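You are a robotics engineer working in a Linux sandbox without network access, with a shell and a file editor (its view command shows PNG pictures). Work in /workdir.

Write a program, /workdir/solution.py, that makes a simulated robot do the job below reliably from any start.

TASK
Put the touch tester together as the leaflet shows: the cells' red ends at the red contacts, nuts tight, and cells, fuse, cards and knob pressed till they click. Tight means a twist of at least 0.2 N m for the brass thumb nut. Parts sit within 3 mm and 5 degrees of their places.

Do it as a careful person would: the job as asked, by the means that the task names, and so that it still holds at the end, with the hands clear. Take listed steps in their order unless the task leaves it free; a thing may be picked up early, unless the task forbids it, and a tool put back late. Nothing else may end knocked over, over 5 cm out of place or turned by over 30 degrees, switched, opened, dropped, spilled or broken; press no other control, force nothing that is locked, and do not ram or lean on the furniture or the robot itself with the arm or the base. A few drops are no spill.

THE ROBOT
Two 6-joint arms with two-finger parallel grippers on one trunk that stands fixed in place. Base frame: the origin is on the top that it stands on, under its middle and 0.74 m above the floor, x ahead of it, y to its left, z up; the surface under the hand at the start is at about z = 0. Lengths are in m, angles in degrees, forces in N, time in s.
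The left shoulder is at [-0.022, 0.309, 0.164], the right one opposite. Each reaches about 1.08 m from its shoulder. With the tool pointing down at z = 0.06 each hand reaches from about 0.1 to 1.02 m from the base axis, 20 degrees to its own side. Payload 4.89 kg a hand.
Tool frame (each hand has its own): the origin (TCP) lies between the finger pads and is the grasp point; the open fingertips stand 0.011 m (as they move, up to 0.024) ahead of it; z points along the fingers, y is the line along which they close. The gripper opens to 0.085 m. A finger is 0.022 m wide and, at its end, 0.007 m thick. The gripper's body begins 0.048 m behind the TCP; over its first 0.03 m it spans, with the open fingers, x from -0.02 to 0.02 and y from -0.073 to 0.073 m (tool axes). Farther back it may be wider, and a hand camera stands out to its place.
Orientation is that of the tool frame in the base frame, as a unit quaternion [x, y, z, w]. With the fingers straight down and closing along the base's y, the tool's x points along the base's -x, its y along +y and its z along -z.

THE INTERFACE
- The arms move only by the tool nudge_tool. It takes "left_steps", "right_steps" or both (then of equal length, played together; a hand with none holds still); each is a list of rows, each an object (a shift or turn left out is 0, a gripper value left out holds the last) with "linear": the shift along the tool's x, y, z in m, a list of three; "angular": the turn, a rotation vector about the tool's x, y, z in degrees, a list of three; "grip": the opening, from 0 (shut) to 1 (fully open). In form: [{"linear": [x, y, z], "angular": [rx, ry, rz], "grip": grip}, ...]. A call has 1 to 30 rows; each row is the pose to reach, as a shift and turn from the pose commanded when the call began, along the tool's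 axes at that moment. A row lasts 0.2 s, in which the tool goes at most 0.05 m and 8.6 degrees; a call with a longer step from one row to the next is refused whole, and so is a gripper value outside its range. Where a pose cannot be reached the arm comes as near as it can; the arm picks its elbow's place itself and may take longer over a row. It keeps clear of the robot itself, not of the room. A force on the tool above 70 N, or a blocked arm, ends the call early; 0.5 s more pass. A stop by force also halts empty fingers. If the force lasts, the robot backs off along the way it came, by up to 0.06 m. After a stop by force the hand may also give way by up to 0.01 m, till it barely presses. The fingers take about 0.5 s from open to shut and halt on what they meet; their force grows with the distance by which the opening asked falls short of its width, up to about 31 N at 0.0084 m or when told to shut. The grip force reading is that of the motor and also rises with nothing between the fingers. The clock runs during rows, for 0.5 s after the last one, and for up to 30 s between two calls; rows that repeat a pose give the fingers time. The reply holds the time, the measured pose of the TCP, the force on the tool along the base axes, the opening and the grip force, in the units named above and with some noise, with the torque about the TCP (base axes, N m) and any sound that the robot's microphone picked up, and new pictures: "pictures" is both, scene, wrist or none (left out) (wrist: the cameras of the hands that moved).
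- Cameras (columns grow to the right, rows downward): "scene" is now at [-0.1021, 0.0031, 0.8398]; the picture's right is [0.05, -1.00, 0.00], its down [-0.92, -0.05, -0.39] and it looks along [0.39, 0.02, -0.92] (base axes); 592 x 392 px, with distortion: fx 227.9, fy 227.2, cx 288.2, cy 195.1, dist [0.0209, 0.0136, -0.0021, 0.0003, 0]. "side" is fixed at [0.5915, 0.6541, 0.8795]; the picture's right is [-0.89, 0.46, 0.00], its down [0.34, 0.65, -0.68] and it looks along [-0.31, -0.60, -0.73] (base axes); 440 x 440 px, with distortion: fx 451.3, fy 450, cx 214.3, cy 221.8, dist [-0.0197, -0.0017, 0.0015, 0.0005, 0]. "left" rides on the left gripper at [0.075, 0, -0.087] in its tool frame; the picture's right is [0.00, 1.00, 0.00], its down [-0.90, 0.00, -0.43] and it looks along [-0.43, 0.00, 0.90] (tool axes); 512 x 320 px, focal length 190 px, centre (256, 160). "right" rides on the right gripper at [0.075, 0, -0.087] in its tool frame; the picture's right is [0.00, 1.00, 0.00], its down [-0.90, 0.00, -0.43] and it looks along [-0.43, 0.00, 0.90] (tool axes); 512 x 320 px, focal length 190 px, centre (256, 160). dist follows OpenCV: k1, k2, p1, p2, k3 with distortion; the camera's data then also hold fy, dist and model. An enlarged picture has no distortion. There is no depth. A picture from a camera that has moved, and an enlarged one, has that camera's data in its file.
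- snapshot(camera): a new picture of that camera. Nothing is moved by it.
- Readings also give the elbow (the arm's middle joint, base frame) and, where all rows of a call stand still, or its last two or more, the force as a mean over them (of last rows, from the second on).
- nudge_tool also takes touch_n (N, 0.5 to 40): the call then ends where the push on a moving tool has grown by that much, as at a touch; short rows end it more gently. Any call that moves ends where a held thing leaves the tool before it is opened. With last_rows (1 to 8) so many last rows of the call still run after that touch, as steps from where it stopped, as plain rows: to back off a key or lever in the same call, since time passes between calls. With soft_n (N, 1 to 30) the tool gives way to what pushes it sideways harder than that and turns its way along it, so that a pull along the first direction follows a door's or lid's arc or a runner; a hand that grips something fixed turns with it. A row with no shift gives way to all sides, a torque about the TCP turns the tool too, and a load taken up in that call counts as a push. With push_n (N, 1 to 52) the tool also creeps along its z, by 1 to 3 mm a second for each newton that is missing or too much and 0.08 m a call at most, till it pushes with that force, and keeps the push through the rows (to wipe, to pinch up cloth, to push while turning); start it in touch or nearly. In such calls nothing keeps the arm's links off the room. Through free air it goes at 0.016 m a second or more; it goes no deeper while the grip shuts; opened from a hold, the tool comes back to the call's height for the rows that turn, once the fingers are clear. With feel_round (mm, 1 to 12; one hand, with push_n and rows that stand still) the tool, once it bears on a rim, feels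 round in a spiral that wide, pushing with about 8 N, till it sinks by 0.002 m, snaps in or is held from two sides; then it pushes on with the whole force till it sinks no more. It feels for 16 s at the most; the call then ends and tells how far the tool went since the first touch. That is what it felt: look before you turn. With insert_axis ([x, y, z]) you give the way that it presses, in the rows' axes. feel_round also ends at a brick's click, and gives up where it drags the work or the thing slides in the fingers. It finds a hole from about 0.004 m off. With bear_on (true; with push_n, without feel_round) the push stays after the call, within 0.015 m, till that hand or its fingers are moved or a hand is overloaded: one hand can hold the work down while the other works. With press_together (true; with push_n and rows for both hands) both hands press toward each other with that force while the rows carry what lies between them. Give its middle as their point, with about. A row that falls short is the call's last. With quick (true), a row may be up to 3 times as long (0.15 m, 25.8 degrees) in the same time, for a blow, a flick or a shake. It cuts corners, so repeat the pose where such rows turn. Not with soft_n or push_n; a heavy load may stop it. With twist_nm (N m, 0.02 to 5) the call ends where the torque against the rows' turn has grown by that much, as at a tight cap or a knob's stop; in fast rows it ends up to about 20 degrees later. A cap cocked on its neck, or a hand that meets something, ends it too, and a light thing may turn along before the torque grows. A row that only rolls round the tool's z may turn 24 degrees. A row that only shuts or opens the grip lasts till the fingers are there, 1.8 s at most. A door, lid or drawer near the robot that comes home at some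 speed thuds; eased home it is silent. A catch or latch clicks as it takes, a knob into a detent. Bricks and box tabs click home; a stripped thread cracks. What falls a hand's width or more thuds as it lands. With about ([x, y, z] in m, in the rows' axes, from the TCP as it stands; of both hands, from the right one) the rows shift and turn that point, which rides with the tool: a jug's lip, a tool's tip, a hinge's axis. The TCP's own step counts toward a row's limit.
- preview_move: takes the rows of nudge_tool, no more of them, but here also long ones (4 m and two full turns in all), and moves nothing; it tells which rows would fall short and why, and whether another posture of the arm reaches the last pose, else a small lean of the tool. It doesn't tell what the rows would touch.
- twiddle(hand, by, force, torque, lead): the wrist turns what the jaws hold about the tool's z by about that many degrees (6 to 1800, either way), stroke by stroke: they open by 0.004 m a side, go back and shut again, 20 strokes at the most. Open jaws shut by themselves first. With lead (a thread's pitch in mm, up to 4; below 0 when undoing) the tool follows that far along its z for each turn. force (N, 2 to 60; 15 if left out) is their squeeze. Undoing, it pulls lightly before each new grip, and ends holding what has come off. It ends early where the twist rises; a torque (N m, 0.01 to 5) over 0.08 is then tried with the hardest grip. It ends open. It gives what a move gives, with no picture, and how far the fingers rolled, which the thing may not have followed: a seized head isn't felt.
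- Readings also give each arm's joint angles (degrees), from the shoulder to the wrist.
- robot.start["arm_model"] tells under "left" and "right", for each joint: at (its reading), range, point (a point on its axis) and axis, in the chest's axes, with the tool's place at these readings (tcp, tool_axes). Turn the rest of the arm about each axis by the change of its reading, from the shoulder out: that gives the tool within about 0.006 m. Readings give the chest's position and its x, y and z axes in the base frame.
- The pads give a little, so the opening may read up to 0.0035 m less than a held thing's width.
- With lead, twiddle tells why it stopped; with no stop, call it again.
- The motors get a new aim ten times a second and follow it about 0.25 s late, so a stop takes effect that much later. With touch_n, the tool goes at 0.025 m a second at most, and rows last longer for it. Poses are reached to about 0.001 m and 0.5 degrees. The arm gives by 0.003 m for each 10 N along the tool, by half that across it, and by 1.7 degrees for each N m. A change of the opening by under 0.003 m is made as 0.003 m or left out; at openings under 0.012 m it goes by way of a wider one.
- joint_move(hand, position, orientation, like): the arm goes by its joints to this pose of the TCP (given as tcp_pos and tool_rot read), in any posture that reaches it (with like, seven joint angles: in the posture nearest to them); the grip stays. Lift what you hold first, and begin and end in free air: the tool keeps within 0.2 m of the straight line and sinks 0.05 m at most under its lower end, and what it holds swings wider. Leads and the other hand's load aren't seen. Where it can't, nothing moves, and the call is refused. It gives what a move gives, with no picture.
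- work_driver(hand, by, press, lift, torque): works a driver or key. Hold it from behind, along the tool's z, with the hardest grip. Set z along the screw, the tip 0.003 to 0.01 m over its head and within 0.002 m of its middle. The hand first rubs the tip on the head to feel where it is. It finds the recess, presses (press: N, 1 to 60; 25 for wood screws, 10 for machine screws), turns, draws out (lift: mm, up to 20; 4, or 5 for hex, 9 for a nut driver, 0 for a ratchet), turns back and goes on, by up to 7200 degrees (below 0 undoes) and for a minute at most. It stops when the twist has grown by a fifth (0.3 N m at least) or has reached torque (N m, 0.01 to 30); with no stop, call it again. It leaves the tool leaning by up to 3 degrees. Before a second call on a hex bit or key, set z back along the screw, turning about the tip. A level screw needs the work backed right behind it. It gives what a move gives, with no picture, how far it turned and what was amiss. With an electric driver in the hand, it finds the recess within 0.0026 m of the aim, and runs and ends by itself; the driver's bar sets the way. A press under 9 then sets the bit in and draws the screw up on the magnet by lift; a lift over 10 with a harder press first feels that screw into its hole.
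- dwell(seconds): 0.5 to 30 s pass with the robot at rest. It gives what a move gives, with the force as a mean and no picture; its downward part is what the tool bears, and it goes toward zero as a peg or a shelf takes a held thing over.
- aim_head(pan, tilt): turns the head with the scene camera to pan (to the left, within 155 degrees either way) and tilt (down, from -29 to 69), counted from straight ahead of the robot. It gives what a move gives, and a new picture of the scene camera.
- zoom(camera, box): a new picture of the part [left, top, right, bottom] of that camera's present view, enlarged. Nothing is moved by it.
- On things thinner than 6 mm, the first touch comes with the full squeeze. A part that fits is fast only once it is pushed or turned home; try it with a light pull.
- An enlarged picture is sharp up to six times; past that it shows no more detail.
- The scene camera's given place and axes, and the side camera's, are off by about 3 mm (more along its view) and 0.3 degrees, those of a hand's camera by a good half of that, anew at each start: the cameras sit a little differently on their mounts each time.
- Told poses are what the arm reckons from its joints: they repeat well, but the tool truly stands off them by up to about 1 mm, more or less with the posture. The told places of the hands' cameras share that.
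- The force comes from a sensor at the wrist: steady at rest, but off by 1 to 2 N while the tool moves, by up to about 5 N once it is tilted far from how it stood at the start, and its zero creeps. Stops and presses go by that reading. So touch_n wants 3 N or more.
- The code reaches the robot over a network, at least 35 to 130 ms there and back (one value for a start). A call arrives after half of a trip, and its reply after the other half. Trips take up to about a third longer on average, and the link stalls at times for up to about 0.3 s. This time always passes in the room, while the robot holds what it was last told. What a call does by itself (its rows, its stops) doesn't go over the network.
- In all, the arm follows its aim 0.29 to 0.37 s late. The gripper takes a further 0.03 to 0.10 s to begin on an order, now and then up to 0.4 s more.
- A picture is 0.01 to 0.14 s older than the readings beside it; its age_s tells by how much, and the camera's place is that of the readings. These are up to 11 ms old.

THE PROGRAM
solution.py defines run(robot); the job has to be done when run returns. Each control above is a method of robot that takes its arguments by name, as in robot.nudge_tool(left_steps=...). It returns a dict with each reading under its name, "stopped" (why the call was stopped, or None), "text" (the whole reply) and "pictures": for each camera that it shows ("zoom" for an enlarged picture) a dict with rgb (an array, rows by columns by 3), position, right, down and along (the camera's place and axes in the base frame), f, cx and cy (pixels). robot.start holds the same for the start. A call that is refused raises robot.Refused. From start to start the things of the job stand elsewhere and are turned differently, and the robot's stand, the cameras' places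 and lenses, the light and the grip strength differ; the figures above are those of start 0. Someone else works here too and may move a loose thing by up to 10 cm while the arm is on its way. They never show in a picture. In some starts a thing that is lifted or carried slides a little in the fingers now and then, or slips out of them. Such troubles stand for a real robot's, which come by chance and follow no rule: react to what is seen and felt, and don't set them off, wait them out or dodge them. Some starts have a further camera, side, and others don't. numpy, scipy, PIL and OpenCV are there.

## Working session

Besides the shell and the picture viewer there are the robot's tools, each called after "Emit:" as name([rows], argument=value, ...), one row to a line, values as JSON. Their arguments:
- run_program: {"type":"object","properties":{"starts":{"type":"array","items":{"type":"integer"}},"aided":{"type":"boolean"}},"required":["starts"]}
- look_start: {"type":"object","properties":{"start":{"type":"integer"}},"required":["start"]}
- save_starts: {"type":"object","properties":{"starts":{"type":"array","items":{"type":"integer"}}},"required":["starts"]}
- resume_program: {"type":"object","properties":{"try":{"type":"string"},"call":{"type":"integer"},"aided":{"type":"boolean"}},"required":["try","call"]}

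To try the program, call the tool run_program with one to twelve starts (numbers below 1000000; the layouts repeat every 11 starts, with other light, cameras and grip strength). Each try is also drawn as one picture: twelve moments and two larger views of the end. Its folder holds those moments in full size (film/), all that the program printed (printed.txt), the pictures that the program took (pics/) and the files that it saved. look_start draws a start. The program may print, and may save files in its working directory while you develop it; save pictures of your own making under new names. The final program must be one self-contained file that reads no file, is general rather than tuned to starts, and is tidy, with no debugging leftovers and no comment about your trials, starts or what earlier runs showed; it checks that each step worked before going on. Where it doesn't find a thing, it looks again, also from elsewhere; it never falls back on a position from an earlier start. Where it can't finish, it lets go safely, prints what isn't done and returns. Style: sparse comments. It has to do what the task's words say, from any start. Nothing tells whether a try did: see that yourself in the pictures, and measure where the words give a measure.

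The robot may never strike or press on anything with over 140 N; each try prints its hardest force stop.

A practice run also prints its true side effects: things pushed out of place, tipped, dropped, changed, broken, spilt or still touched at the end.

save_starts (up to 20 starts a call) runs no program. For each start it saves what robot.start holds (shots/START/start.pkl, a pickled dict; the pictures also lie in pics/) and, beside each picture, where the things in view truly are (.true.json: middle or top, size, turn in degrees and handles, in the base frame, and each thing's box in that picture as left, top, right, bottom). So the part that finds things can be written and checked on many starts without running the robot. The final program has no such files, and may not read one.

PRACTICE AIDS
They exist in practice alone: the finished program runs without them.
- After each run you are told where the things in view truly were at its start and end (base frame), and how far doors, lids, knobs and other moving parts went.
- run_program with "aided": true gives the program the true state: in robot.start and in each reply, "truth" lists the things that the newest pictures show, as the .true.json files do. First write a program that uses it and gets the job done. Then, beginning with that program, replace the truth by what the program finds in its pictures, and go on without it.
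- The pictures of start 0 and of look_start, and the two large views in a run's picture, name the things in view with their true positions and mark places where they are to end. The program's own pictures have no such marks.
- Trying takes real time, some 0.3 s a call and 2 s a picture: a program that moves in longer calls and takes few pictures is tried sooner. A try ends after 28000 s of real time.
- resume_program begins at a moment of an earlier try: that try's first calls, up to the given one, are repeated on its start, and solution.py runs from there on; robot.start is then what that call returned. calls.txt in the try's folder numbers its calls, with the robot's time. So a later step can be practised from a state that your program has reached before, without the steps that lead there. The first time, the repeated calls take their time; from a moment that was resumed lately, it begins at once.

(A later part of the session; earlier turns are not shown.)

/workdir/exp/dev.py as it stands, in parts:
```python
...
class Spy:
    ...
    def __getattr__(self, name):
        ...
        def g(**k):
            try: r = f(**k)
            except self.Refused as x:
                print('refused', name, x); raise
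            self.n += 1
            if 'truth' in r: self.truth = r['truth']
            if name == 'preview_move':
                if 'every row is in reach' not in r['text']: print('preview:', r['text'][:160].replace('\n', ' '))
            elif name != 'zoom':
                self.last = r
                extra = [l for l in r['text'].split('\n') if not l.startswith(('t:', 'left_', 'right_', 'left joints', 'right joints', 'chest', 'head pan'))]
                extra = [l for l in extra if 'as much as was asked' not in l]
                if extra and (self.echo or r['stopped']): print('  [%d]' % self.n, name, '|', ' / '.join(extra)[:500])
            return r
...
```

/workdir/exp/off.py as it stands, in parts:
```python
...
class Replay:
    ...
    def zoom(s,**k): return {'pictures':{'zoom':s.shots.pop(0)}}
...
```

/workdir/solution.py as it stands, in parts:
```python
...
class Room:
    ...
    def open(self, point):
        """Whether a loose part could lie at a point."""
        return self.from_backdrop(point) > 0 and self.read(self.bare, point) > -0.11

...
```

```bash
cd /workdir && for s in 77 79; do echo == $s; awk '/^## [56] nut/{p=1} p' runs/038_start$s/log.txt | cut -c1-230 | tail -32; done
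```

```text
== 77
 [460] observe [-0.6  2.2  2.2] [-0.9  1.6 -5. ]
  [464] twiddle | fingers rolled: 0.0 / strokes: 2 / stopped: the twist at the wrist rose to the torque asked for
 [469] observe [-0.3  0.8  1.2] [ 1.3  0.3 -4.8]
== s6 469
## 6 nut
 [475] inspect nut left True [261.  337.1   2.5] [-2.1  0.6 -9.4] err [-0.9 -0.7  2.5]
  plan ('direct', 'left', 'w25.4', 'g1 t17') 1s at [-13.6 411.2   2.2] [ -2.2   0.7 -11.5]
 [484] took left w25.4/25.6 lean 11 c17
 [490] unit moved [ 0.4  1.1 -0.5] [-0.   0.   0.5]
 [490] pin at [-0.3 -0.4  0.1] [-0. -0. -0.]
 [494] gauge 0.80 slide [ 0.1 -0.   0.3] [-1.3  0.6 -0.2] err [-0.6  0.2  1.1]
  [499] nudge_tool | the left tool went since the first touch: [-0.0003, 0.0004, -0.0052] / stopped in row 4 (left hand): it sank and bears again, or is held from two sides; the commanded pose is now the measured one
 [499] insert True touch [ 0.2 -0.2 13.3] F [ 0.3 -0.1 -0.3] end [-0.4  0.6  7.2] F [-1.1  1.8  6.7] 
 [508] unit moved [-0.6  1.1  0.2] [ 0.   0.1 -0.1]
 [508] observe [-1.1 -1.1  7.6] [-1.1  1.1 -0.5]
  [512] twiddle | fingers rolled: 900.0 / strokes: 6
 [517] observe [-1.1 -1.2  5.3] [-1.4  0.9 -0.2]
  [521] twiddle | fingers rolled: 900.0 / strokes: 6
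 [526] observe [-0.7 -1.3  3.2] [-1.8 -0.8 -0.1]
  [530] twiddle | fingers rolled: 363.0 / strokes: 4 / stopped: the twist at the wrist rose to the torque asked for
 [535] observe [-0.9 -1.6  2.5] [-2.3 -0.9 -3.5]
  [539] twiddle | fingers rolled: 0.0 / strokes: 2 / stopped: the twist at the wrist rose to the torque asked for
 [544] observe [-1.1 -1.2  2.1] [-1.   0.7  8.1]
  [548] twiddle | fingers rolled: 0.0 / strokes: 2 / stopped: the twist at the wrist rose to the torque asked for
 [553] observe [-0.9 -1.4  2.3] [-1.6 -0.8 -6.8]
  [557] twiddle | fingers rolled: 0.0 / strokes: 2 / stopped: the twist at the wrist rose to the torque asked for
 [562] observe [-1.  -1.3  2.3] [-1.5 -0.1  7.6]
  [566] twiddle | fingers rolled: 0.0 / strokes: 2 / stopped: the twist at the wrist rose to the torque asked for
 [571] observe [-0.4 -1.   2.2] [ 0.4  1.1 -6.8]
  [575] twiddle | fingers rolled: 0.0 / strokes: 2 / stopped: the twist at the wrist rose to the torque asked for
Stopped: the nut does not come tight on the cover. Not fitted: nut, red card, blue card, yellow card, white card, knob.
   (touch ['[-0.   0.1  0. ] F [ 0.6  0.7 -0.6]', '[ 0.3  0.3 -0.1] F [ 0.2  0.7 -0.1]'] w [38.1, 27.5] )
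== 79
## 5 nut
 [341] inspect nut left True [354.5 554.6   0. ] [ 0.   0.  -1.1] err [-0.5 -0.4  0. ]
  plan ('direct', 'left', 'w25.4', 'g0 t2') 0s at [-4.844e+02  1.169e+02  1.000e-01] [-0.1  0.  80.6]
 [350] took left w25.4/25.5 lean 0 c2
 [356] unit moved [0.2 1.3 0.8] [ 0.   0.  -0.1]
 [356] pin at [-0.4  0.7 -0.1] [-0.  0. -0.]
 [360] gauge 0.80 slide [-0.2 -0.   1.3] [-0.1  0.8 -0.4] err [-0.5 -0.1  0.3]
 [364] insert True touch [-0.6 -0.1  6.1] F [0.5 0.  1.1] end [-0.6 -0.1  6.1] F [0.5 0.  1.1] 
 [373] unit moved [-0.1 -1.   0.1] [-0.  -0.  -0.1]
 [373] observe [0.4 2.  4.2] [-0.6  0.1 -0.6]
  [377] twiddle | fingers rolled: 900.0 / strokes: 6
 [382] unit moved [ 0.6  0.3 -1. ] [ 0.  -0.   0.1]
 [382] observe [-0.1  1.1  3.3] [-0.5  0.3  0.5]
  [386] twiddle | fingers rolled: 900.0 / strokes: 6
 [391] unit moved [-0.4 -0.8  0.5] [-0.  -0.   0.3]
 [391] observe [-0.1  1.8  0.8] [-1.1  0.   3.2]
  [395] twiddle | fingers rolled: 353.0 / strokes: 4 / stopped: the twist at the wrist rose to the torque asked for
 [400] unit moved [-0.6 -0.5  0.5] [-0.  -0.   0.1]
 [400] observe [ 0.4  1.7 -1.5] [-0.2  0.1  2.8]
  [404] twiddle | fingers rolled: 900.0 / strokes: 8
 [409] unit moved [ 0.2  0.4 -1. ] [0.  0.  0.1]
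 [409] observe [-0.1  0.9 -0.1] [-0.5  0.2 -2.7]
  [413] twiddle | fingers rolled: 900.0 / strokes: 8
 [418] unit moved [-0.3 -0.9  0.2] [-0.  -0.   0.3]
 [418] observe [-0.1  1.7 -0.4] [-1.   0.3 -6. ]
  [422] twiddle | fingers rolled: 297.0 / strokes: 5 / stopped: the twist at the wrist rose to the torque asked for
 [427] observe [ 0.   1.1 -0.2] [-0.3 -0.   7.7]
  [431] twiddle | fingers rolled: 433.0 / strokes: 7 / stopped: the twist at the wrist rose to the torque asked for
 [436] observe [ 0.  1. -0.] [-0.4  0.1  5.4]
  [440] twiddle | fingers rolled: 469.0 / strokes: 8
Stopped: the nut does not come tight on the cover. Not fitted: nut, nut, red card, blue card, yellow card, white card, knob.
   (touch ['[ 0.3 -0.1  0. ] F [ 0.7 -0.5  1.2]', '[-0.3 -0.4 -0.1] F [0.1 0.9 2.4]'] w [37.5, 0.0] )
```

```bash
cd /workdir; sed -i "s/if 'as much as was asked' not in l\]/if 'as much as was asked' not in l and not l.startswith(('hardest press', 'stops so far'))]/" exp/dev.py; ls runs/038_start79 | head -30; grep -n twiddle runs/038_start79/calls.txt | head
```

```text
calls.txt
events.pkl
film
film.png
log.txt
pics
printed.txt
s1.st
s2.st
s3.st
s4.st
s5.st
solution.py
377:377 608.6 s twiddle
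386:386 676.0 s twiddle
395:395 717.2 s twiddle
404:404 802.5 s twiddle
413:413 884.1 s twiddle
422:422 936.4 s twiddle
431:431 1008.3 s twiddle
440:440 1080.0 s twiddle
```

```bash
cd /workdir && cat src/b_parts.py src/b_partskinds.py
```

```text
# ---------------------------------------------------------------- the parts (millimetres)

STUDS = ((-88, -20), (88, -20))
SLOTS = (-50, -22, 6, 34)
SHAFT = (60, 30)
CELL_BAYS = ((-52, -52), (52, -52))
BOARD_SEAT = at(0, 30, 16)
COVER_SEAT = at(0, 0, 36)
DECK = 39.0


def wedge(profile, span):
    """A prism along y from an outline in x and z."""
    return np.array([(x, y, z) for x, z in profile for y in span], float)


def funnel(x, y, half, slot, mouth, z0, z1, z2):
    """A socket: four walls round a slot with a chamfered mouth."""
    walls = []
    for k in (-1, 1):
        for axis in (0, 1):
            outline = [(slot[axis], z0), (half[axis], z0), (half[axis], z2), (mouth[axis], z2), (slot[axis], z1)]
            span = mouth[1] if axis == 0 else half[0]
            wall = wedge(outline, (-span, span)) * (k, 1, 1)
            walls.append(wall[:, [axis, 1 - axis, 2]] + (x, y, 0))
    return walls


def chassis_walls():
    return [box(-105, 105, -90, -87, 0, 36), box(-105, 105, 87, 90, 0, 36),
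            box(-105, -102, -90, 90, 0, 36), box(102, 105, -90, 90, 0, 36)]


def studs():
    return [lathe(x, y, [(3.05, 36.3), (3.05, 49.3), (1.85, 51.3)], 16) for x, y in STUDS]


def chassis_shape():
    solids = chassis_walls() + funnel(0, -52, (5, 12), (1.1, 8), (2.25, 9.15), 8, 16.5, 17.9)
    smooth = studs()
    for k in (-1, 1):
        solids.append(lathe(88 * k, -20, [(4.85, 8), (4.85, 36.3)], 6))
        solids += [lathe(68 * k, y, [(3.95, 8), (3.95, 16)], 6) for y in (12, 48)]
        smooth.append(lathe(68 * k, 48, [(1.2, 16), (1.2, 21), (0.7, 23)], 8))
    for x, y in CELL_BAYS:
        solids.append(box(x - 32.8, x + 32.8, y - 6.8, y + 6.8, 8, 12))
        contact = wedge([(32.8, 8), (36.2, 8), (36.2, 27), (34.5, 27), (32.8, 24)], (-8, 8))
        clip = wedge([(9.5, 8), (12.55, 8), (12.55, 23.75), (10.65, 23.75), (9.5, 22.5)], (20, 30))[:, [1, 0, 2]]
        solids += [contact * (k, 1, 1) + (x, y, 0) for k in (-1, 1)]
        solids += [clip * (k, j, 1) + (x, y, 0) for k in (-1, 1) for j in (-1, 1)]
    return Shape(solids, smooth=smooth, hiding=[box(-105, 105, -90, 90, 0, 8)])


def board_shape():
    solids = [box(-75, 75, -25, 25, 0, 1.7)]
    marks = [ring(68 * k, 18, 2.27, 1.7) for k in (-1, 1)]
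    marks += [rect(-58, 50, y - 0.4, y + 0.4, 1.7) for y in (-22.27, -20.54, 20.54, 22.27)]
    for x in SLOTS:
        solids += funnel(x, 0, (4.55, 19.05), (1.1, 15.4), (2.34, 16.55), 1.7, 10.5, 11.7)
    smooth = [rounded(53, 67, -7, 7, 0.7, 13.6, 0.8), lathe(60, 0, [(2.95, 13.6), (2.95, 34.2), (1.9, 35.8)], 16)]
    return Shape(solids, marks, smooth)


def cover_pieces():
    marks = [ring(x, y, 3.37, 3.1) for x, y in STUDS] + [ring(*SHAFT, 4.5, 3.1), rect(-62, 46, 49.1, 77, 3.1)]
    for x in SLOTS:
        marks += [rect(x - 1.8, x + 1.8, 13.9, 46.1, 3.1), rect(x - 9.2, x + 9.2, 51.9, 74.2, 3.1)]
    handle = [rounded(-31.8, 31.8, -35.8, -24.2, 17, 28, 3)]
    handle += [rounded(x - 4, x + 4, -36, -24, 0, 18, 1.5) for x in (-28, 28)]
    return [box(-105, 105, -90, 90, 0, 3.1)], marks, handle


def cell_piece(start, end):
    return lathe(0, 0, [(9.03, start), (9.03, end)], 32)[:, [2, 0, 1]]


def fuse_blades():
    blade = np.vstack([rect(-t, t, -w, w, z) for t, w, z in ((0.4, 2.8, 7.7), (0.4, 2.8, 1.1), (0.12, 2.35, 0))])
    return [blade + (0, y, 0) for y in (-4.73, 4.73)]


def card_blade(foot):
    return box(-0.85, 0.85, -15, 15, foot, 26.5)


def pin_end(r, foot, shoulder, top):
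    return Shape(smooth=[lathe(0, 0, [(r, foot), (r, shoulder), (1.88, top)], 16)], marks=[ring(0, 0, 1.88, top, 16)])


def knurl(r, z):
    return ring(0, 0, 1, z, 48) * np.array([(r, r, 1), (r - 0.63, r - 0.63, 1)] * 24)


FUSE_BODY = rounded(-2.3, 2.3, -9.5, 9.5, 7.65, 19.85, 1)
CARD_HEAD = rounded(-4.05, 4.05, -15, 15, 26, 42, 1.9)
NUT_DISC = lathe(0, 0, [(12.4, 5), (12.4, 13.2), (11.7, 14)], 24, 7.5)
KNOB_BODY = lathe(0, 0, [(10.87, 0), (10.87, 14.5), (9.4, 16)], 32)
CHASSIS = chassis_shape()
BOARD = board_shape()
COVER = Shape(*cover_pieces())
CELL = Shape([cell_piece(-32.5, 20.9), cell_piece(20.9, 31.7)])
FUSE = Shape(fuse_blades(), smooth=[FUSE_BODY])
CARD_TAG, CARD_CONTACTS = rect(-1.82, 1.82, -11, 11, 42.05), rect(-12.9, 12.9, 1.1, 7, 0.87)[:, [2, 0, 1]]
CARD = Shape([card_blade(0)], [CARD_TAG, CARD_CONTACTS, CARD_CONTACTS * (-1, -1, 1)], [CARD_HEAD])
STANDING_CARD = Shape([card_blade(14)], [CARD_TAG], [CARD_HEAD])
NUT = Shape(marks=[ring(0, 0, 3.3, 14, 32), knurl(12.33, 14), knurl(13.06, 13.2), knurl(13.06, 5),
                   *[mark[::-1] for mark in (ring(0, 0, 3.3, 0, 32), ring(0, 0, 7, 0), knurl(13.06, 5), knurl(13.06, 13.2))]],
            hiding=[NUT_DISC, lathe(0, 0, [(7, 0), (7, 7)])])
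KNOB = Shape(smooth=[KNOB_BODY], marks=[ring(0, 0, 7.2, 16.05, 32)])
PIN_ENDS = {"knob": pin_end(2.95, -3, 9.2, 10.8), "nut": pin_end(3.05, 0, 10.3, 12.3)}
LEAFLET = Shape(hiding=[wedge([(-96.5, 0), (96.5, 0), (0, 265)], (-210, 210))[:, [1, 0, 2]]])
LEAFLET_SCREEN = Shape(hiding=[wedge([(-101, 0), (101, 0), (-10, 275), (10, 275)], (-218, 218))[:, [1, 0, 2]]])
CARTONS = Shape(hiding=[box(-6, 400, -1000, 1000, 0, 110)])


# ---------------------------------------------------------------- the gripper

def tip(width):
    """How far the fingertips stand ahead of the TCP at an opening, in millimetres."""
    return math.sqrt(57.4 ** 2 - (width / 2 - 5.5) ** 2) - 32.7


def finger_shape(width):
    outline = [(11, 37.4), (11, 4.5), (9.68, 1.32), (6.5, 0)]
    pieces = [[(k * x, y, -z) for k in (-1, 1) for y in span for x, z in outline] for span in ((0, 1.56), (1.56, 6.6))]
    pieces.append([(x, y, -z) for x in (-7, 7) for y, z in ((6.6, 6.4), (11.55, 6.4), (13.55, 11.4), (13.55, 30), (6.6, 30))])
    return Shape([(np.array(p) + (0, width / 2, tip(width))) * (1, k, 1) for p in pieces for k in (-1, 1)])


def gripper_shape(width):
    y, z = width / 2, tip(width)
    pieces = [box(-11, 11, y - 0.3, y + 6.8, z - 38, z), box(-7.5, 7.5, y, y + 14, z - 38, z - 6),
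              np.vstack([box(-20, 20, y - 1, y + 16, z - 50, z - 35), box(-20, 20, 3, 24, -70, -60)]),
              np.vstack([box(-14, 14, y + 8, y + 33, z - 52, z - 35), box(-14, 14, 45, 73, -78, -55)])]
    return Shape(hiding=[p * (1, k, 1) for p in pieces for k in (-1, 1)] + [box(-38, 38, -42, 42, -140, -62)])


def gripper_balls(width):
    """Spheres (centres in the tool frame, radii) that stand for the hand; the first 14 are the fingers' ends."""
    y, z = width / 2, tip(width)
    pads = [(x, y + 3.3, z - 3.5, 3.6) for x in (-8, 0, 8)] + [(x, y + 3.3, z - 14, 3.6) for x in (-7.5, 7.5)]
    links = [(0, y + 7.5, z - 13, 7), (0, y + 7.5, z - 26, 8), (7, y + 8, z - 45, 13), (-7, y + 8, z - 45, 13),
             (0, y + 22, z - 47, 14), (0, (y + 80) / 2, (z - 107) / 2, 15), (0, 57, -62, 17)]
    balls = [(a, k * b, c, r) for group in (pads, links) for a, b, c, r in group for k in (-1, 1)]
    balls += [(0, 0, -68, 24), (0, 0, -95, 42), (0, 0, -130, 42), (80, 0, -98, 27), (55, 0, -125, 20)]
    balls = np.array(balls) * MM
    return balls[:, :3], balls[:, 3]


# ---------------------------------------------------------------- how the parts look

GREY, MAT, RED, ORANGE, YELLOW, GREEN, BLUE, PURPLE, WHITE, PALE, EXPECTED = (1 << k for k in range(11))
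ANY = 2047 - PALE
CARD_COLOURS = {"red": RED, "blue": BLUE, "yellow": YELLOW, "white": WHITE}


def grid(xs, ys, zs):
    return np.array(list(itertools.product(xs, ys, zs)), float)


class Kind:
    """A part's shape and looks. `patches` are (colours, possible middles, least and greatest area) of what gives it
    away, `probes` are (colours, points) that must show so, `rests` are the ways it usually lies, and after a fall
    it may be tipped by up to `topple`. `core` is (colours, solid) of its main piece, `coat` lists those of all
    pieces from the bottom up, `standing` is what shows of it in a slot, and `axis` the line that it is round about.
    `face` is a probe that shows only from some sides: (colours, points, those sides, the colours from elsewhere).
    `deck` is the height of a face on which other things may come to lie."""

    def __init__(self, name, shape, patches, probes, rests=(np.eye(4),), yaws=range(0, 360, 10), lifts=(0, 7, 14),
                 slack=(15, 15, 8, 8, 8, 15), tries=1, core=None, coat=None, standing=None, axis=None, phases=(0,),
                 face=None, topple=180, deck=None):
        self.name, self.shape, self.rests, self.yaws, self.slack, self.tries = name, shape, rests, yaws, slack, tries
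        self.patches = [(colours, np.array(middles) * MM, area) for colours, middles, area in patches]
        self.lifts = np.array(lifts) * MM
        self.core = core and (core[0], Shape(smooth=[core[1]]))
        self.coat = [(colours, solid * MM) for colours, solid in coat or [core]]
        self.standing, self.axis, self.phases, self.face, self.deck = standing, axis, phases, face, deck
        probes = probes + [face[:2]] if face else probes
        self.probes = np.vstack([points for _, points in probes]) * MM
        self.colours = np.concatenate([[colours] * len(points) for colours, points in probes])
        self.colours[(self.colours == WHITE) & bool(standing)] |= PALE
        self.weights = np.concatenate([[1 / len(probes) / len(points)] * len(points) for _, points in probes])
        self.reach = np.linalg.norm(shape.points - shape.middle, axis=1).max()
        corners = shape.points[ConvexHull(shape.points).vertices]
        corners = np.unique(corners[np.argmax(corners @ grid(*[(-1, 0.01, 1)] * 3).T, axis=0)], axis=0)
        sides = [np.linspace(a, b, 6)[1:-1] for a, b in shape.points[shape.ends]
                 if np.linalg.norm(a - b) > 0.12 and a[2] == 0]
        self.hull = np.vstack([corners, *sides])
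        if axis is None:
            tips = np.degrees(np.arccos(np.linspace(1, math.cos(math.radians(topple)), 70)))
            attitudes = [rot(EY * a) @ rot(EZ * 137.5 * k) for k, a in enumerate(tips)]
        else:
            attitudes = [rot(EY * a) @ frame(axis, EY).T for a in range(0, 181, 15)]
        self.tumbles = [self.grounded(R) for R in attitudes + [T[:3, :3] for T in rests]]

    def grounded(self, R):
        """The pose in which it touches the table in an attitude."""
        return pose(-EZ * (self.shape.points @ R[2]).min(), R)

    def looks(self, view, poses):
        """The colours that the probes should have in a picture, for each of some poses."""
        colours = np.tile(self.colours, (len(poses), 1))
        if self.face:
            _, points, sides, otherwise = self.face
            toward = np.einsum("ij,ijk->ik", view.eye - poses[:, :3, 3], poses[:, :3, :3])
            colours[(toward @ np.transpose(sides)).max(1) < 0.35 * np.linalg.norm(toward, axis=1), -len(points):] = otherwise
        return colours


def outline(x, y, z):
    sides = np.linspace(-0.85, 0.85, 5)
    return np.vstack([grid(sides * x, (-y, y), [z]), grid((-x, x), sides * y, [z])])


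def leaning(height, half, degrees):
    return [at(z=height + half * abs(math.sin(math.radians(a))), R=rot(EY * a)) for a in degrees]


SIDEWAYS, EDGEWAYS, HEADLONG = rot(EY * 90), rot(EX * 90), rot(EX * 180)
KINDS = {kind.name: kind for kind in [
    Kind("cover", COVER, [(RED, [(SLOTS[0], 63, 3)], (150, 900)), (BLUE, [(SLOTS[1], 63, 3)], (150, 900))],
         [(colour, grid((x - 5, x + 5), (57, 69), [3])) for x, colour in zip(SLOTS, CARD_COLOURS.values())]
         + [(WHITE, outline(99, 84, 3)), (ANY - WHITE, outline(111, 96, 3))],
         yaws=range(0, 360, 4), lifts=(0, 18, 36), topple=30, deck=3.1 * MM,
         coat=[(WHITE, box(-105, 105, -90, 90, 0, 3)), (GREY, rect(-62, 46, 49, 77, 3)), (GREY, box(-32, 32, -36, -24, 3, 28)),
               *[(colour, rect(x - 9, x + 9, 52, 74, 3)) for x, colour in zip(SLOTS, CARD_COLOURS.values())]]),
    Kind("chassis", CHASSIS, [(RED, [(34.5 + x, y, 23) for x, y in CELL_BAYS], (18, 900))],
         [(RED, grid([34.5 + x for x, _ in CELL_BAYS], (-56, -48), [25])), (ANY - MAT, outline(99, 84, 30)),
          (ANY - MAT, outline(99, 84, 2)), (MAT, outline(122, 107, 20))],
         yaws=range(0, 360, 4), lifts=[0], slack=(15, 15, 1, 0.2, 0.2, 15), tries=2, deck=8 * MM,
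         coat=[(GREY | WHITE, box(-105, 105, -90, 90, 0, 36)),
               *[(RED, box(x + 32, x + 37, y - 8, y + 8, 8, 27)) for x, y in CELL_BAYS]]),
    Kind("board", BOARD, [(BLUE, [(60, 0, 9)], (70, 700))],
         [(BLUE, grid((55, 65), (-5, 5), [9])), (GREEN, grid((-70, -64), (-10, 0, 10), [1.7])),
          (GREEN | YELLOW, grid((-60, -36, -8, 20, 48, 70), (-20, 20), [1.7])), (GREY, grid(SLOTS, (-12, 0, 12), [9]))],
         leaning(0, 75, (0, -8, 8)), range(0, 360, 4), topple=65,
         coat=[(GREEN | YELLOW | GREY | WHITE, box(-75, 75, -25, 25, 0, 12)), (BLUE, box(53, 67, -7, 7, 2, 14))]),
    *[Kind(name + " card", CARD, [(colour, [(0, 0, 23), (0, 0, 35), (0, 0, 41)], (90, 2000))]
           + [(YELLOW, [(0, 0, 4)], (70, 300))] * (colour == WHITE),
           [(colour, grid((-2.9, 2.9), (-13, -6, 6, 13), (39, 41))), (colour, grid([0], (-12, 0, 12), (20, 29, 35))),
            (ANY - colour, grid([0], (-24, 24), [38]))],
           [at(z=5), at(z=4.05, R=SIDEWAYS), at(z=42, R=HEADLONG), at(z=15, R=EDGEWAYS)], tries=2,
           core=(colour, CARD_HEAD), coat=[(colour, np.vstack([CARD_HEAD, card_blade(0)]))], standing=STANDING_CARD,
           face=(YELLOW | ORANGE | GREY, grid([0], np.linspace(-12, 12, 12), [4]), (EX, -EX), ANY))
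      for name, colour in CARD_COLOURS.items()],
    Kind("cell", CELL, [(PURPLE, [(-6, 0, 0)], (350, 1700))],
         [(PURPLE, grid((-28, -15, 0, 15), (-4, 4), (-4, 4))), (RED, grid([26], (-4, 4), (-4, 4)))],
         leaning(9, 32, (0, -10, 10)), core=(PURPLE | RED, cell_piece(-32.5, 31.7)), axis=EX),
    Kind("nut", NUT, [(YELLOW, [(0, 0, 11)], (200, 1100))],
         [(YELLOW, ring(0, 0, 9.5, 11, 8)), (ANY - YELLOW, ring(0, 0, 21, 8, 8))],
         [at(), at(z=14, R=HEADLONG), at(z=13, R=EDGEWAYS)], range(0, 360, 15), slack=(15, 15, 6, 5, 5, 15), tries=2,
         core=(YELLOW, lathe(0, 0, [(12.5, 5), (12.5, 14)])), axis=EZ, phases=(0, 5, -5)),
    Kind("knob", KNOB, [(WHITE, [(0, 0, 16)], (60, 330)), (GREY, [(0, 0, 8)], (180, 900))],
         [(GREY, ring(0, 0, 9.3, 14, 8)), (GREY, ring(0, 0, 9.3, 8, 8, 22)), (ANY - GREY, ring(0, 0, 21, 8, 8))],
         [at(), at(z=16, R=HEADLONG), at(z=10.9, R=EDGEWAYS)], range(0, 360, 15), slack=(15, 15, 6, 5, 5, 15), tries=2,
         core=(GREY, KNOB_BODY), axis=EZ, face=(WHITE, ring(0, 0, 3.5, 16, 6), [EZ], GREY)),
    Kind("fuse", FUSE, [(ORANGE, [(0, 0, 13.7)], (45, 420))],
         [(ORANGE, grid([0], (-7.5, -3, 3, 7.5), (10, 17.5))), (GREY | WHITE, grid([0], (-4.7, 4.7), [4])),
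          (ANY - ORANGE, grid((-16, 16), (-16, 16), (-2, 30)))],
         [at(z=2.3, R=SIDEWAYS), at(z=19.85, R=HEADLONG), at(z=9.5, R=EDGEWAYS), at(z=10, R=rot(EY * 115)),
          at(z=0, R=rot(EY * 65))], slack=(15, 15, 8, 15, 15, 15), tries=2, core=(ORANGE, FUSE_BODY))]}
```

```bash
cd /workdir && sed -n 386,396p runs/038_start79/calls.txt; cat > exp/e50.py <<'E'

def run(robot):
    def show(r, tag): print(tag, r['left_tcp_pos'], 'F', r['left_ft_force'], 'M', r['left_moment'], 'w', r['left_gripper_width'], r['left_gripper_force'], '|', [l for l in r['text'].split('\n') if not l.startswith(('t:', 'left_', 'right_', 'left joints', 'right joints', 'chest', 'head pan'))])
    show(robot.start, 'start')
    show(robot.twiddle(hand='left', by=900, torque=0.3, lead=1.0), 'tw')
    for rep in range(2):
        show(robot.nudge_tool(left_steps=[dict(grip=0.42)] * 3), 'open')
        show(robot.nudge_tool(left_steps=[dict(angular=[0, 0, -20]), dict(angular=[0, 0, -40]), dict(angular=[0, 0, -40])]), 'back')
        show(robot.nudge_tool(left_steps=[dict(grip=0.0)] * 4), 'shut')
        for k in range(8):
            show(robot.nudge_tool(left_steps=[dict(angular=[0, 0, 2.5]), dict(angular=[0, 0, 5]), dict(angular=[0, 0, 5]), dict(angular=[0, 0, 5])]), 'turn')
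E
cp exp/e50.py solution.py
```

```text
386 676.0 s twiddle
387 677.6 s nudge_tool
388 681.2 s nudge_tool
389 681.3 s zoom
390 685.0 s nudge_tool
391 685.1 s zoom
392 686.9 s nudge_tool
393 688.1 s nudge_tool
394 690.1 s nudge_tool
395 717.2 s twiddle
396 718.8 s nudge_tool
```

Emit:
resume_program(try="038_start79", call=394, aided=true)

```text
start 79: the program ran to its end; ended at 786 s after 23 calls; force stops 0; side effects: touch nut is still touched; picture: runs/039_start79/film.png
truly, at the start (base frame, m): touch tester chassis middle [0.308, 0.058, 0.026], turned -82.0 degrees; main board middle [0.083, -0.174, 0.026], turned -84.0 degrees; tester cover middle [0.309, 0.31, 0.014], turned -7.0 degrees; cell middle [0.16, -0.343, 0.009], turned 65.0 degrees; cell middle [0.254, -0.208, 0.009], turned 116.0 degrees; fuse middle [0.293, -0.132, 0.003], turned -85.0 degrees; brass thumb nut middle [0.355, 0.555, 0.007], turned 74.0 degrees; brass thumb nut middle [0.376, 0.473, 0.007], turned 126.0 degrees; round knob middle [0.199, 0.441, 0.008], turned -107.0 degrees; red model card middle [0.387, -0.147, 0.026], turned -82.0 degrees; blue model card middle [0.401, -0.242, 0.026], turned -82.0 degrees; yellow model card middle [0.396, -0.21, 0.026], turned -82.0 degrees; white model card middle [0.382, -0.116, 0.026], turned -82.0 degrees; sealed cragfil carton middle [0.621, -0.255, 0.052], turned -89.0 degrees; sealed cragfil carton middle [0.617, -0.385, 0.052], turned -93.0 degrees; sealed ampelvo carton middle [0.611, 0.36, 0.051], turned -92.0 degrees
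truly, at the end (base frame, m): touch tester chassis middle [0.309, 0.059, 0.026], turned -81.0 degrees; main board middle [0.338, 0.063, 0.034], turned -81.0 degrees; tester cover middle [0.308, 0.059, 0.05], turned -81.0 degrees; cell middle [0.265, 0.0, 0.021], turned -82.0 degrees; brass thumb nut middle [0.276, 0.143, 0.046], turned -25.0 degrees; brass thumb nut middle [0.376, 0.473, 0.007], turned 126.0 degrees; round knob middle [0.199, 0.441, 0.008], turned -107.0 degrees; red model card middle [0.387, -0.147, 0.026], turned -82.0 degrees; blue model card middle [0.401, -0.242, 0.026], turned -82.0 degrees; yellow model card middle [0.396, -0.21, 0.026], turned -82.0 degrees; white model card middle [0.382, -0.116, 0.026], turned -82.0 degrees; tester leaflet middle [0.568, 0.024, 0.133], turned -94.0 degrees; ribbed board rest middle [0.147, -0.169, 0.007], turned -109.0 degrees; slotted card holder middle [0.392, -0.179, 0.009], turned -82.0 degrees; sealed cragfil carton middle [0.623, -0.51, 0.052], turned -88.0 degrees; sealed cragfil carton middle [0.617, -0.385, 0.052], turned -93.0 degrees
start [0.2775, 0.1427, 0.0678] F [0.2, -0.1, 0.3] M [0.02, 0.03, -0.01] w 0.0353 0.0 | []
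tw [0.2764, 0.1427, 0.0659] F [0.8, 0.1, -0.2] M [-0.01, 0.13, -0.01] w 0.0375 0.0 | ['fingers rolled: 771.0', 'strokes: 7']
open [0.2764, 0.1427, 0.0659] F [1.2, 0.1, -0.3] M [-0.01, 0.18, -0.01] w 0.0375 0.1 | []
back [0.2764, 0.1427, 0.0658] F [0.8, -0.1, 0.2] M [0.01, 0.13, -0.01] w 0.0375 0.1 | []
shut [0.2763, 0.1429, 0.0658] F [0.0, 1.7, 0.1] M [-0.16, 0.19, 0.07] w 0.0252 24.8 | []
turn [0.2762, 0.1428, 0.0658] F [-2.3, 3.8, 0.8] M [0.07, 0.25, 0.17] w 0.0255 24.8 | []
turn [0.2763, 0.1429, 0.0658] F [-0.3, 3.7, 0.7] M [0.11, 0.01, 0.1] w 0.0255 24.8 | []
turn [0.2767, 0.1428, 0.0657] F [0.9, 4.9, 0.8] M [-0.05, 0.19, 0.05] w 0.0252 25.1 | []
turn [0.2764, 0.1429, 0.0657] F [0.8, 1.1, 0.6] M [-0.04, 0.14, 0.09] w 0.0249 24.4 | []
turn [0.2764, 0.1428, 0.0656] F [-2.0, 0.7, 1.0] M [-0.15, 0.26, 0.17] w 0.0249 25.1 | []
turn [0.2765, 0.1427, 0.0656] F [0.2, 3.9, 0.5] M [-0.19, 0.15, 0.18] w 0.0252 24.9 | []
turn [0.2767, 0.1426, 0.0656] F [0.0, -0.7, 0.7] M [0.06, 0.05, 0.22] w 0.0255 25.1 | []
turn [0.2767, 0.1425, 0.0655] F [1.0, -1.3, 0.4] M [0.09, 0.04, 0.0] w 0.0255 24.3 | []
open [0.2767, 0.1425, 0.0655] F [0.7, -0.2, 0.4] M [0.04, 0.12, -0.02] w 0.0356 0.1 | []
back [0.2766, 0.1426, 0.0654] F [0.4, -0.1, 0.6] M [0.0, 0.07, -0.01] w 0.0356 0.1 | []
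shut [0.2763, 0.143, 0.0657] F [0.5, 4.9, 0.6] M [-0.05, 0.13, 0.01] w 0.0252 24.5 | []
turn [0.2762, 0.1429, 0.0657] F [-1.9, 3.7, 0.6] M [0.13, 0.12, 0.11] w 0.0255 24.9 | []
turn [0.2761, 0.1428, 0.0655] F [-1.0, 4.0, 1.8] M [0.06, 0.06, 0.15] w 0.0255 24.4 | []
turn [0.2764, 0.1428, 0.0655] F [0.3, 3.7, 1.1] M [0.08, 0.02, 0.06] w 0.0252 24.9 | []
turn [0.2764, 0.1427, 0.0655] F [-1.9, 3.6, 1.1] M [0.04, 0.17, 0.02] w 0.0249 24.2 | []
turn [0.2766, 0.1427, 0.0655] F [0.7, -0.4, 0.6] M [0.0, 0.05, 0.11] w 0.0249 24.6 | []
turn [0.2767, 0.1426, 0.0655] F [1.1, -0.1, 0.4] M [-0.23, 0.13, 0.21] w 0.0252 24.7 | []
turn [0.2767, 0.1425, 0.0654] F [0.7, -0.8, 0.1] M [0.05, 0.05, 0.09] w 0.0255 25.2 | []
turn [0.2766, 0.1424, 0.0654] F [0.9, 0.0, 0.1] M [-0.09, 0.12, 0.18] w 0.0255 25.0 | []
```

```bash
cd /workdir && cat > exp/e50.py <<'E'

def run(robot):
    out = []
    def yaw():
        r = robot.zoom(camera='left', box=[128., 80., 384., 240.])
        return [t for t in r.get('truth', []) if 'nut' in t['name'] and t['centre'][2] > 0.03]
    def show(r, tag):
        y = yaw(); print(tag, 'Mz', r['left_moment'][2], 'F', r['left_ft_force'], 'w', r['left_gripper_width'], 'roll', r['left_joint angles'][-1], 'nut', y and y[0].get('yaw'), [l for l in r['text'].split('\n') if l.startswith(('fingers', 'stop', 'heard'))])
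    print(yaw())
    show(robot.twiddle(hand='left', by=900, torque=0.05, lead=1.0), 'tw')
    robot.nudge_tool(left_steps=[dict(angular=[0, 0, -20]), dict(angular=[0, 0, -40]), dict(angular=[0, 0, -40])])
    show(robot.nudge_tool(left_steps=[dict(grip=0.0)] * 4), 'shut')
    for k in range(40):
        show(robot.nudge_tool(left_steps=[dict(angular=[0, 0, 2])] * 3), 't')
    for k in range(24):
        show(robot.nudge_tool(left_steps=[dict(angular=[0, 0, -2])] * 3), 'b')
E
cp exp/e50.py solution.py
```

```text
(no output)
```

Emit:
resume_program(try="038_start79", call=394, aided=true)

```text
start 79: the program ran to its end; ended at 805 s after 134 calls; force stops 0; side effects: touch nut is still touched; picture: runs/040_start79/film.png
truly, at the start (base frame, m): touch tester chassis middle [0.308, 0.058, 0.026], turned -82.0 degrees; main board middle [0.083, -0.174, 0.026], turned -84.0 degrees; tester cover middle [0.309, 0.31, 0.014], turned -7.0 degrees; cell middle [0.16, -0.343, 0.009], turned 65.0 degrees; cell middle [0.254, -0.208, 0.009], turned 116.0 degrees; fuse middle [0.293, -0.132, 0.003], turned -85.0 degrees; brass thumb nut middle [0.355, 0.555, 0.007], turned 74.0 degrees; brass thumb nut middle [0.376, 0.473, 0.007], turned 126.0 degrees; round knob middle [0.199, 0.441, 0.008], turned -107.0 degrees; red model card middle [0.387, -0.147, 0.026], turned -82.0 degrees; blue model card middle [0.401, -0.242, 0.026], turned -82.0 degrees; yellow model card middle [0.396, -0.21, 0.026], turned -82.0 degrees; white model card middle [0.382, -0.116, 0.026], turned -82.0 degrees; sealed cragfil carton middle [0.621, -0.255, 0.052], turned -89.0 degrees; sealed cragfil carton middle [0.617, -0.385, 0.052], turned -93.0 degrees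; sealed ampelvo carton middle [0.611, 0.36, 0.051], turned -92.0 degrees
truly, at the end (base frame, m): touch tester chassis middle [0.309, 0.059, 0.026], turned -82.0 degrees; main board middle [0.339, 0.063, 0.034], turned -82.0 degrees; tester cover middle [0.308, 0.059, 0.05], turned -81.0 degrees; brass thumb nut middle [0.276, 0.143, 0.047], turned -54.0 degrees; brass thumb nut middle [0.376, 0.473, 0.007], turned 126.0 degrees; round knob middle [0.199, 0.441, 0.008], turned -107.0 degrees; red model card middle [0.387, -0.147, 0.026], turned -82.0 degrees; blue model card middle [0.401, -0.242, 0.026], turned -82.0 degrees; yellow model card middle [0.396, -0.21, 0.026], turned -82.0 degrees; white model card middle [0.382, -0.116, 0.026], turned -82.0 degrees; tester leaflet middle [0.568, 0.024, 0.133], turned -94.0 degrees; ribbed board rest middle [0.147, -0.169, 0.007], turned -109.0 degrees; slotted card holder middle [0.392, -0.179, 0.009], turned -82.0 degrees; sealed cragfil carton middle [0.623, -0.51, 0.052], turned -88.0 degrees; sealed cragfil carton middle [0.617, -0.385, 0.052], turned -93.0 degrees; sealed ampelvo carton middle [0.611, 0.36, 0.051], turned -92.0 degrees
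F [0.6, 0.3, -0.1] w 0.0255 roll 46.0 nut -71.0 []
t Mz 0.02 F [0.7, 0.4, 0.6] w 0.0255 roll 44.0 nut -73.0 []
t Mz 0.03 F [1.1, 0.3, 1.0] w 0.0255 roll 41.9 nut -75.0 []
t Mz 0.04 F [1.3, 0.2, 0.2] w 0.0255 roll 40.1 nut -76.0 []
t Mz -0.01 F [1.0, -0.5, 0.8] w 0.0255 roll 37.9 nut -79.0 []
t Mz -0.01 F [0.6, -0.3, 1.1] w 0.0255 roll 36.0 nut -81.0 []
t Mz 0.0 F [0.8, -0.1, -0.4] w 0.0255 roll 33.9 nut -83.0 []
t Mz -0.01 F [0.5, -0.1, 1.3] w 0.0255 roll 31.9 nut -85.0 []
t Mz 0.0 F [1.0, 0.5, 0.6] w 0.0255 roll 29.8 nut -87.0 []
t Mz 0.01 F [0.5, 0.0, -0.1] w 0.0255 roll 28.1 nut -88.0 []
t Mz 0.01 F [1.1, -0.1, 0.8] w 0.0255 roll 26.2 nut -90.0 []
t Mz 0.03 F [1.0, -0.5, 0.1] w 0.0255 roll 24.2 nut -92.0 []
t Mz 0.03 F [1.5, -0.2, 0.7] w 0.0255 roll 22.2 nut -94.0 []
t Mz 0.01 F [0.7, -0.3, 0.9] w 0.0255 roll 20.2 nut -96.0 []
t Mz 0.01 F [1.5, 0.3, 0.3] w 0.0255 roll 18.2 nut -98.0 []
t Mz 0.0 F [1.0, -0.5, 1.0] w 0.0255 roll 16.2 nut -100.0 []
t Mz 0.0 F [0.9, -0.1, 0.9] w 0.0255 roll 14.1 nut -102.0 []
b Mz -0.04 F [0.8, -0.2, 0.6] w 0.0255 roll 15.7 nut -101.0 []
b Mz -0.03 F [0.8, -0.5, 0.9] w 0.0255 roll 17.7 nut -99.0 []
b Mz -0.04 F [1.5, -0.4, 0.4] w 0.0255 roll 19.8 nut -97.0 []
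b Mz -0.04 F [0.3, 0.1, 0.4] w 0.0255 roll 21.7 nut -95.0 []
b Mz -0.03 F [0.7, -0.3, 1.6] w 0.0255 roll 23.8 nut -93.0 []
b Mz -0.03 F [1.1, 0.2, 1.0] w 0.0255 roll 25.9 nut -91.0 []
b Mz -0.04 F [1.6, -0.2, 0.1] w 0.0255 roll 27.9 nut -89.0 []
b Mz -0.04 F [0.5, 0.4, 1.2] w 0.0255 roll 29.9 nut -87.0 []
b Mz -0.05 F [0.6, 0.5, 0.8] w 0.0255 roll 31.9 nut -85.0 []
b Mz -0.04 F [0.8, -0.3, 0.5] w 0.0255 roll 33.9 nut -83.0 []
b Mz -0.01 F [0.6, 0.3, 0.2] w 0.0255 roll 35.9 nut -81.0 []
b Mz -0.04 F [1.0, -0.5, 0.7] w 0.0255 roll 38.0 nut -79.0 []
b Mz -0.03 F [0.4, 0.0, 0.5] w 0.0255 roll 39.9 nut -77.0 []
b Mz -0.05 F [0.7, -0.4, -0.3] w 0.0255 roll 42.1 nut -74.0 []
b Mz -0.05 F [0.9, 0.0, 1.2] w 0.0255 roll 44.0 nut -72.0 []
b Mz -0.06 F [0.6, 0.1, 0.9] w 0.0255 roll 45.7 nut -71.0 []
b Mz -0.03 F [0.1, 0.4, 0.9] w 0.0255 roll 47.8 nut -69.0 []
b Mz -0.04 F [1.1, 0.2, 0.3] w 0.0255 roll 49.8 nut -67.0 []
b Mz -0.03 F [1.0, 0.5, 0.4] w 0.0255 roll 51.7 nut -65.0 []
b Mz -0.04 F [1.2, -0.4, 1.1] w 0.0255 roll 53.8 nut -63.0 []
b Mz -0.02 F [0.9, 1.1, 0.2] w 0.0255 roll 55.8 nut -61.0 []
b Mz -0.03 F [0.6, 0.5, 0.7] w 0.0255 roll 57.8 nut -59.0 []
b Mz -0.05 F [0.9, 0.5, 1.2] w 0.0255 roll 59.9 nut -57.0 []
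b Mz -0.04 F [1.3, -0.6, 0.4] w 0.0255 roll 62.0 nut -54.0 []
```

```bash
cd /workdir && head -c 900 runs/040_start79/printed.txt; cat > exp/e50.py <<'E'

def run(robot):
    f = open('log.txt', 'w')
    def yaw():
        r = robot.zoom(camera='left', box=[128., 80., 384., 240.])
        return [t for t in r.get('truth', []) if 'nut' in t['name'] and t['centre'][2] > 0.03]
    def show(r, tag):
        y = yaw(); print(tag, r['left_moment'][2], r['left_gripper_width'] * 1000, r['left_joint angles'][-1], y and y[0].get('yaw'), [l for l in r['text'].split('\n') if l.startswith(('fingers', 'stop', 'heard'))] or '', file=f, flush=True)
    show(robot.twiddle(hand='left', by=270, torque=0.3, lead=1.0), 'tw')
    robot.nudge_tool(left_steps=[dict(angular=[0, 0, -20]), dict(angular=[0, 0, -40]), dict(angular=[0, 0, -60]), dict(angular=[0, 0, -80])])
    show(robot.nudge_tool(left_steps=[dict(grip=0.0)] * 4), 'shut')
    for k in range(70):
        show(robot.nudge_tool(left_steps=[dict(angular=[0, 0, 2])] * 3), 't')
    for k in range(30):
        show(robot.nudge_tool(left_steps=[dict(angular=[0, 0, -2])] * 3), 'b')
E
cp exp/e50.py solution.py
```

```text
[{'name': 'brass thumb nut', 'centre': [0.277, 0.143, 0.047], 'size': [0.026, 0.026, 0.014], 'yaw': -2.0, 'tilt': 0, 'foot_top_z': [0.04, 0.054]}]
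tw Mz -0.01 F [-0.1, 0.3, 0.2] w 0.0381 roll 53.8 nut -23.0 ['fingers rolled: 22.0', 'stopped: the twist at the wrist rose to the torque asked for']
shut Mz -0.01 F [-1.1, 0.7, 0.7] w 0.0255 roll 93.8 nut -23.0 []
t Mz 0.02 F [1.1, -0.1, 0.2] w 0.0255 roll 92.0 nut -25.0 []
t Mz 0.0 F [0.8, 0.4, 0.2] w 0.0255 roll 89.9 nut -27.0 []
t Mz 0.0 F [0.4, 0.0, 0.3] w 0.0255 roll 87.9 nut -29.0 []
t Mz -0.04 F [1.1, 0.0, 0.9] w 0.0255 roll 85.9 nut -31.0 []
t Mz 0.01 F [0.7, -0.1, 0.5] w 0.0255 roll 83.9 nut -33.0 []
t Mz 0.0 F [0.4, -0.7, 0.4] w 0.0255 roll 81.9 nut -35.0 []
t Mz 0.01 F [0.9, -0.1, 0.1] w 0.0255 roll 79.8 nut -37.0 []
t Mz 0.01 F [1.2, 0.2, 0.4] w 0.0255 roll 77.9 nut -39.0 []
t Mz 0.0 F [1.3, 0.2, 0.2] w 0.0255 roll 75.8 nut -41.0 [
```

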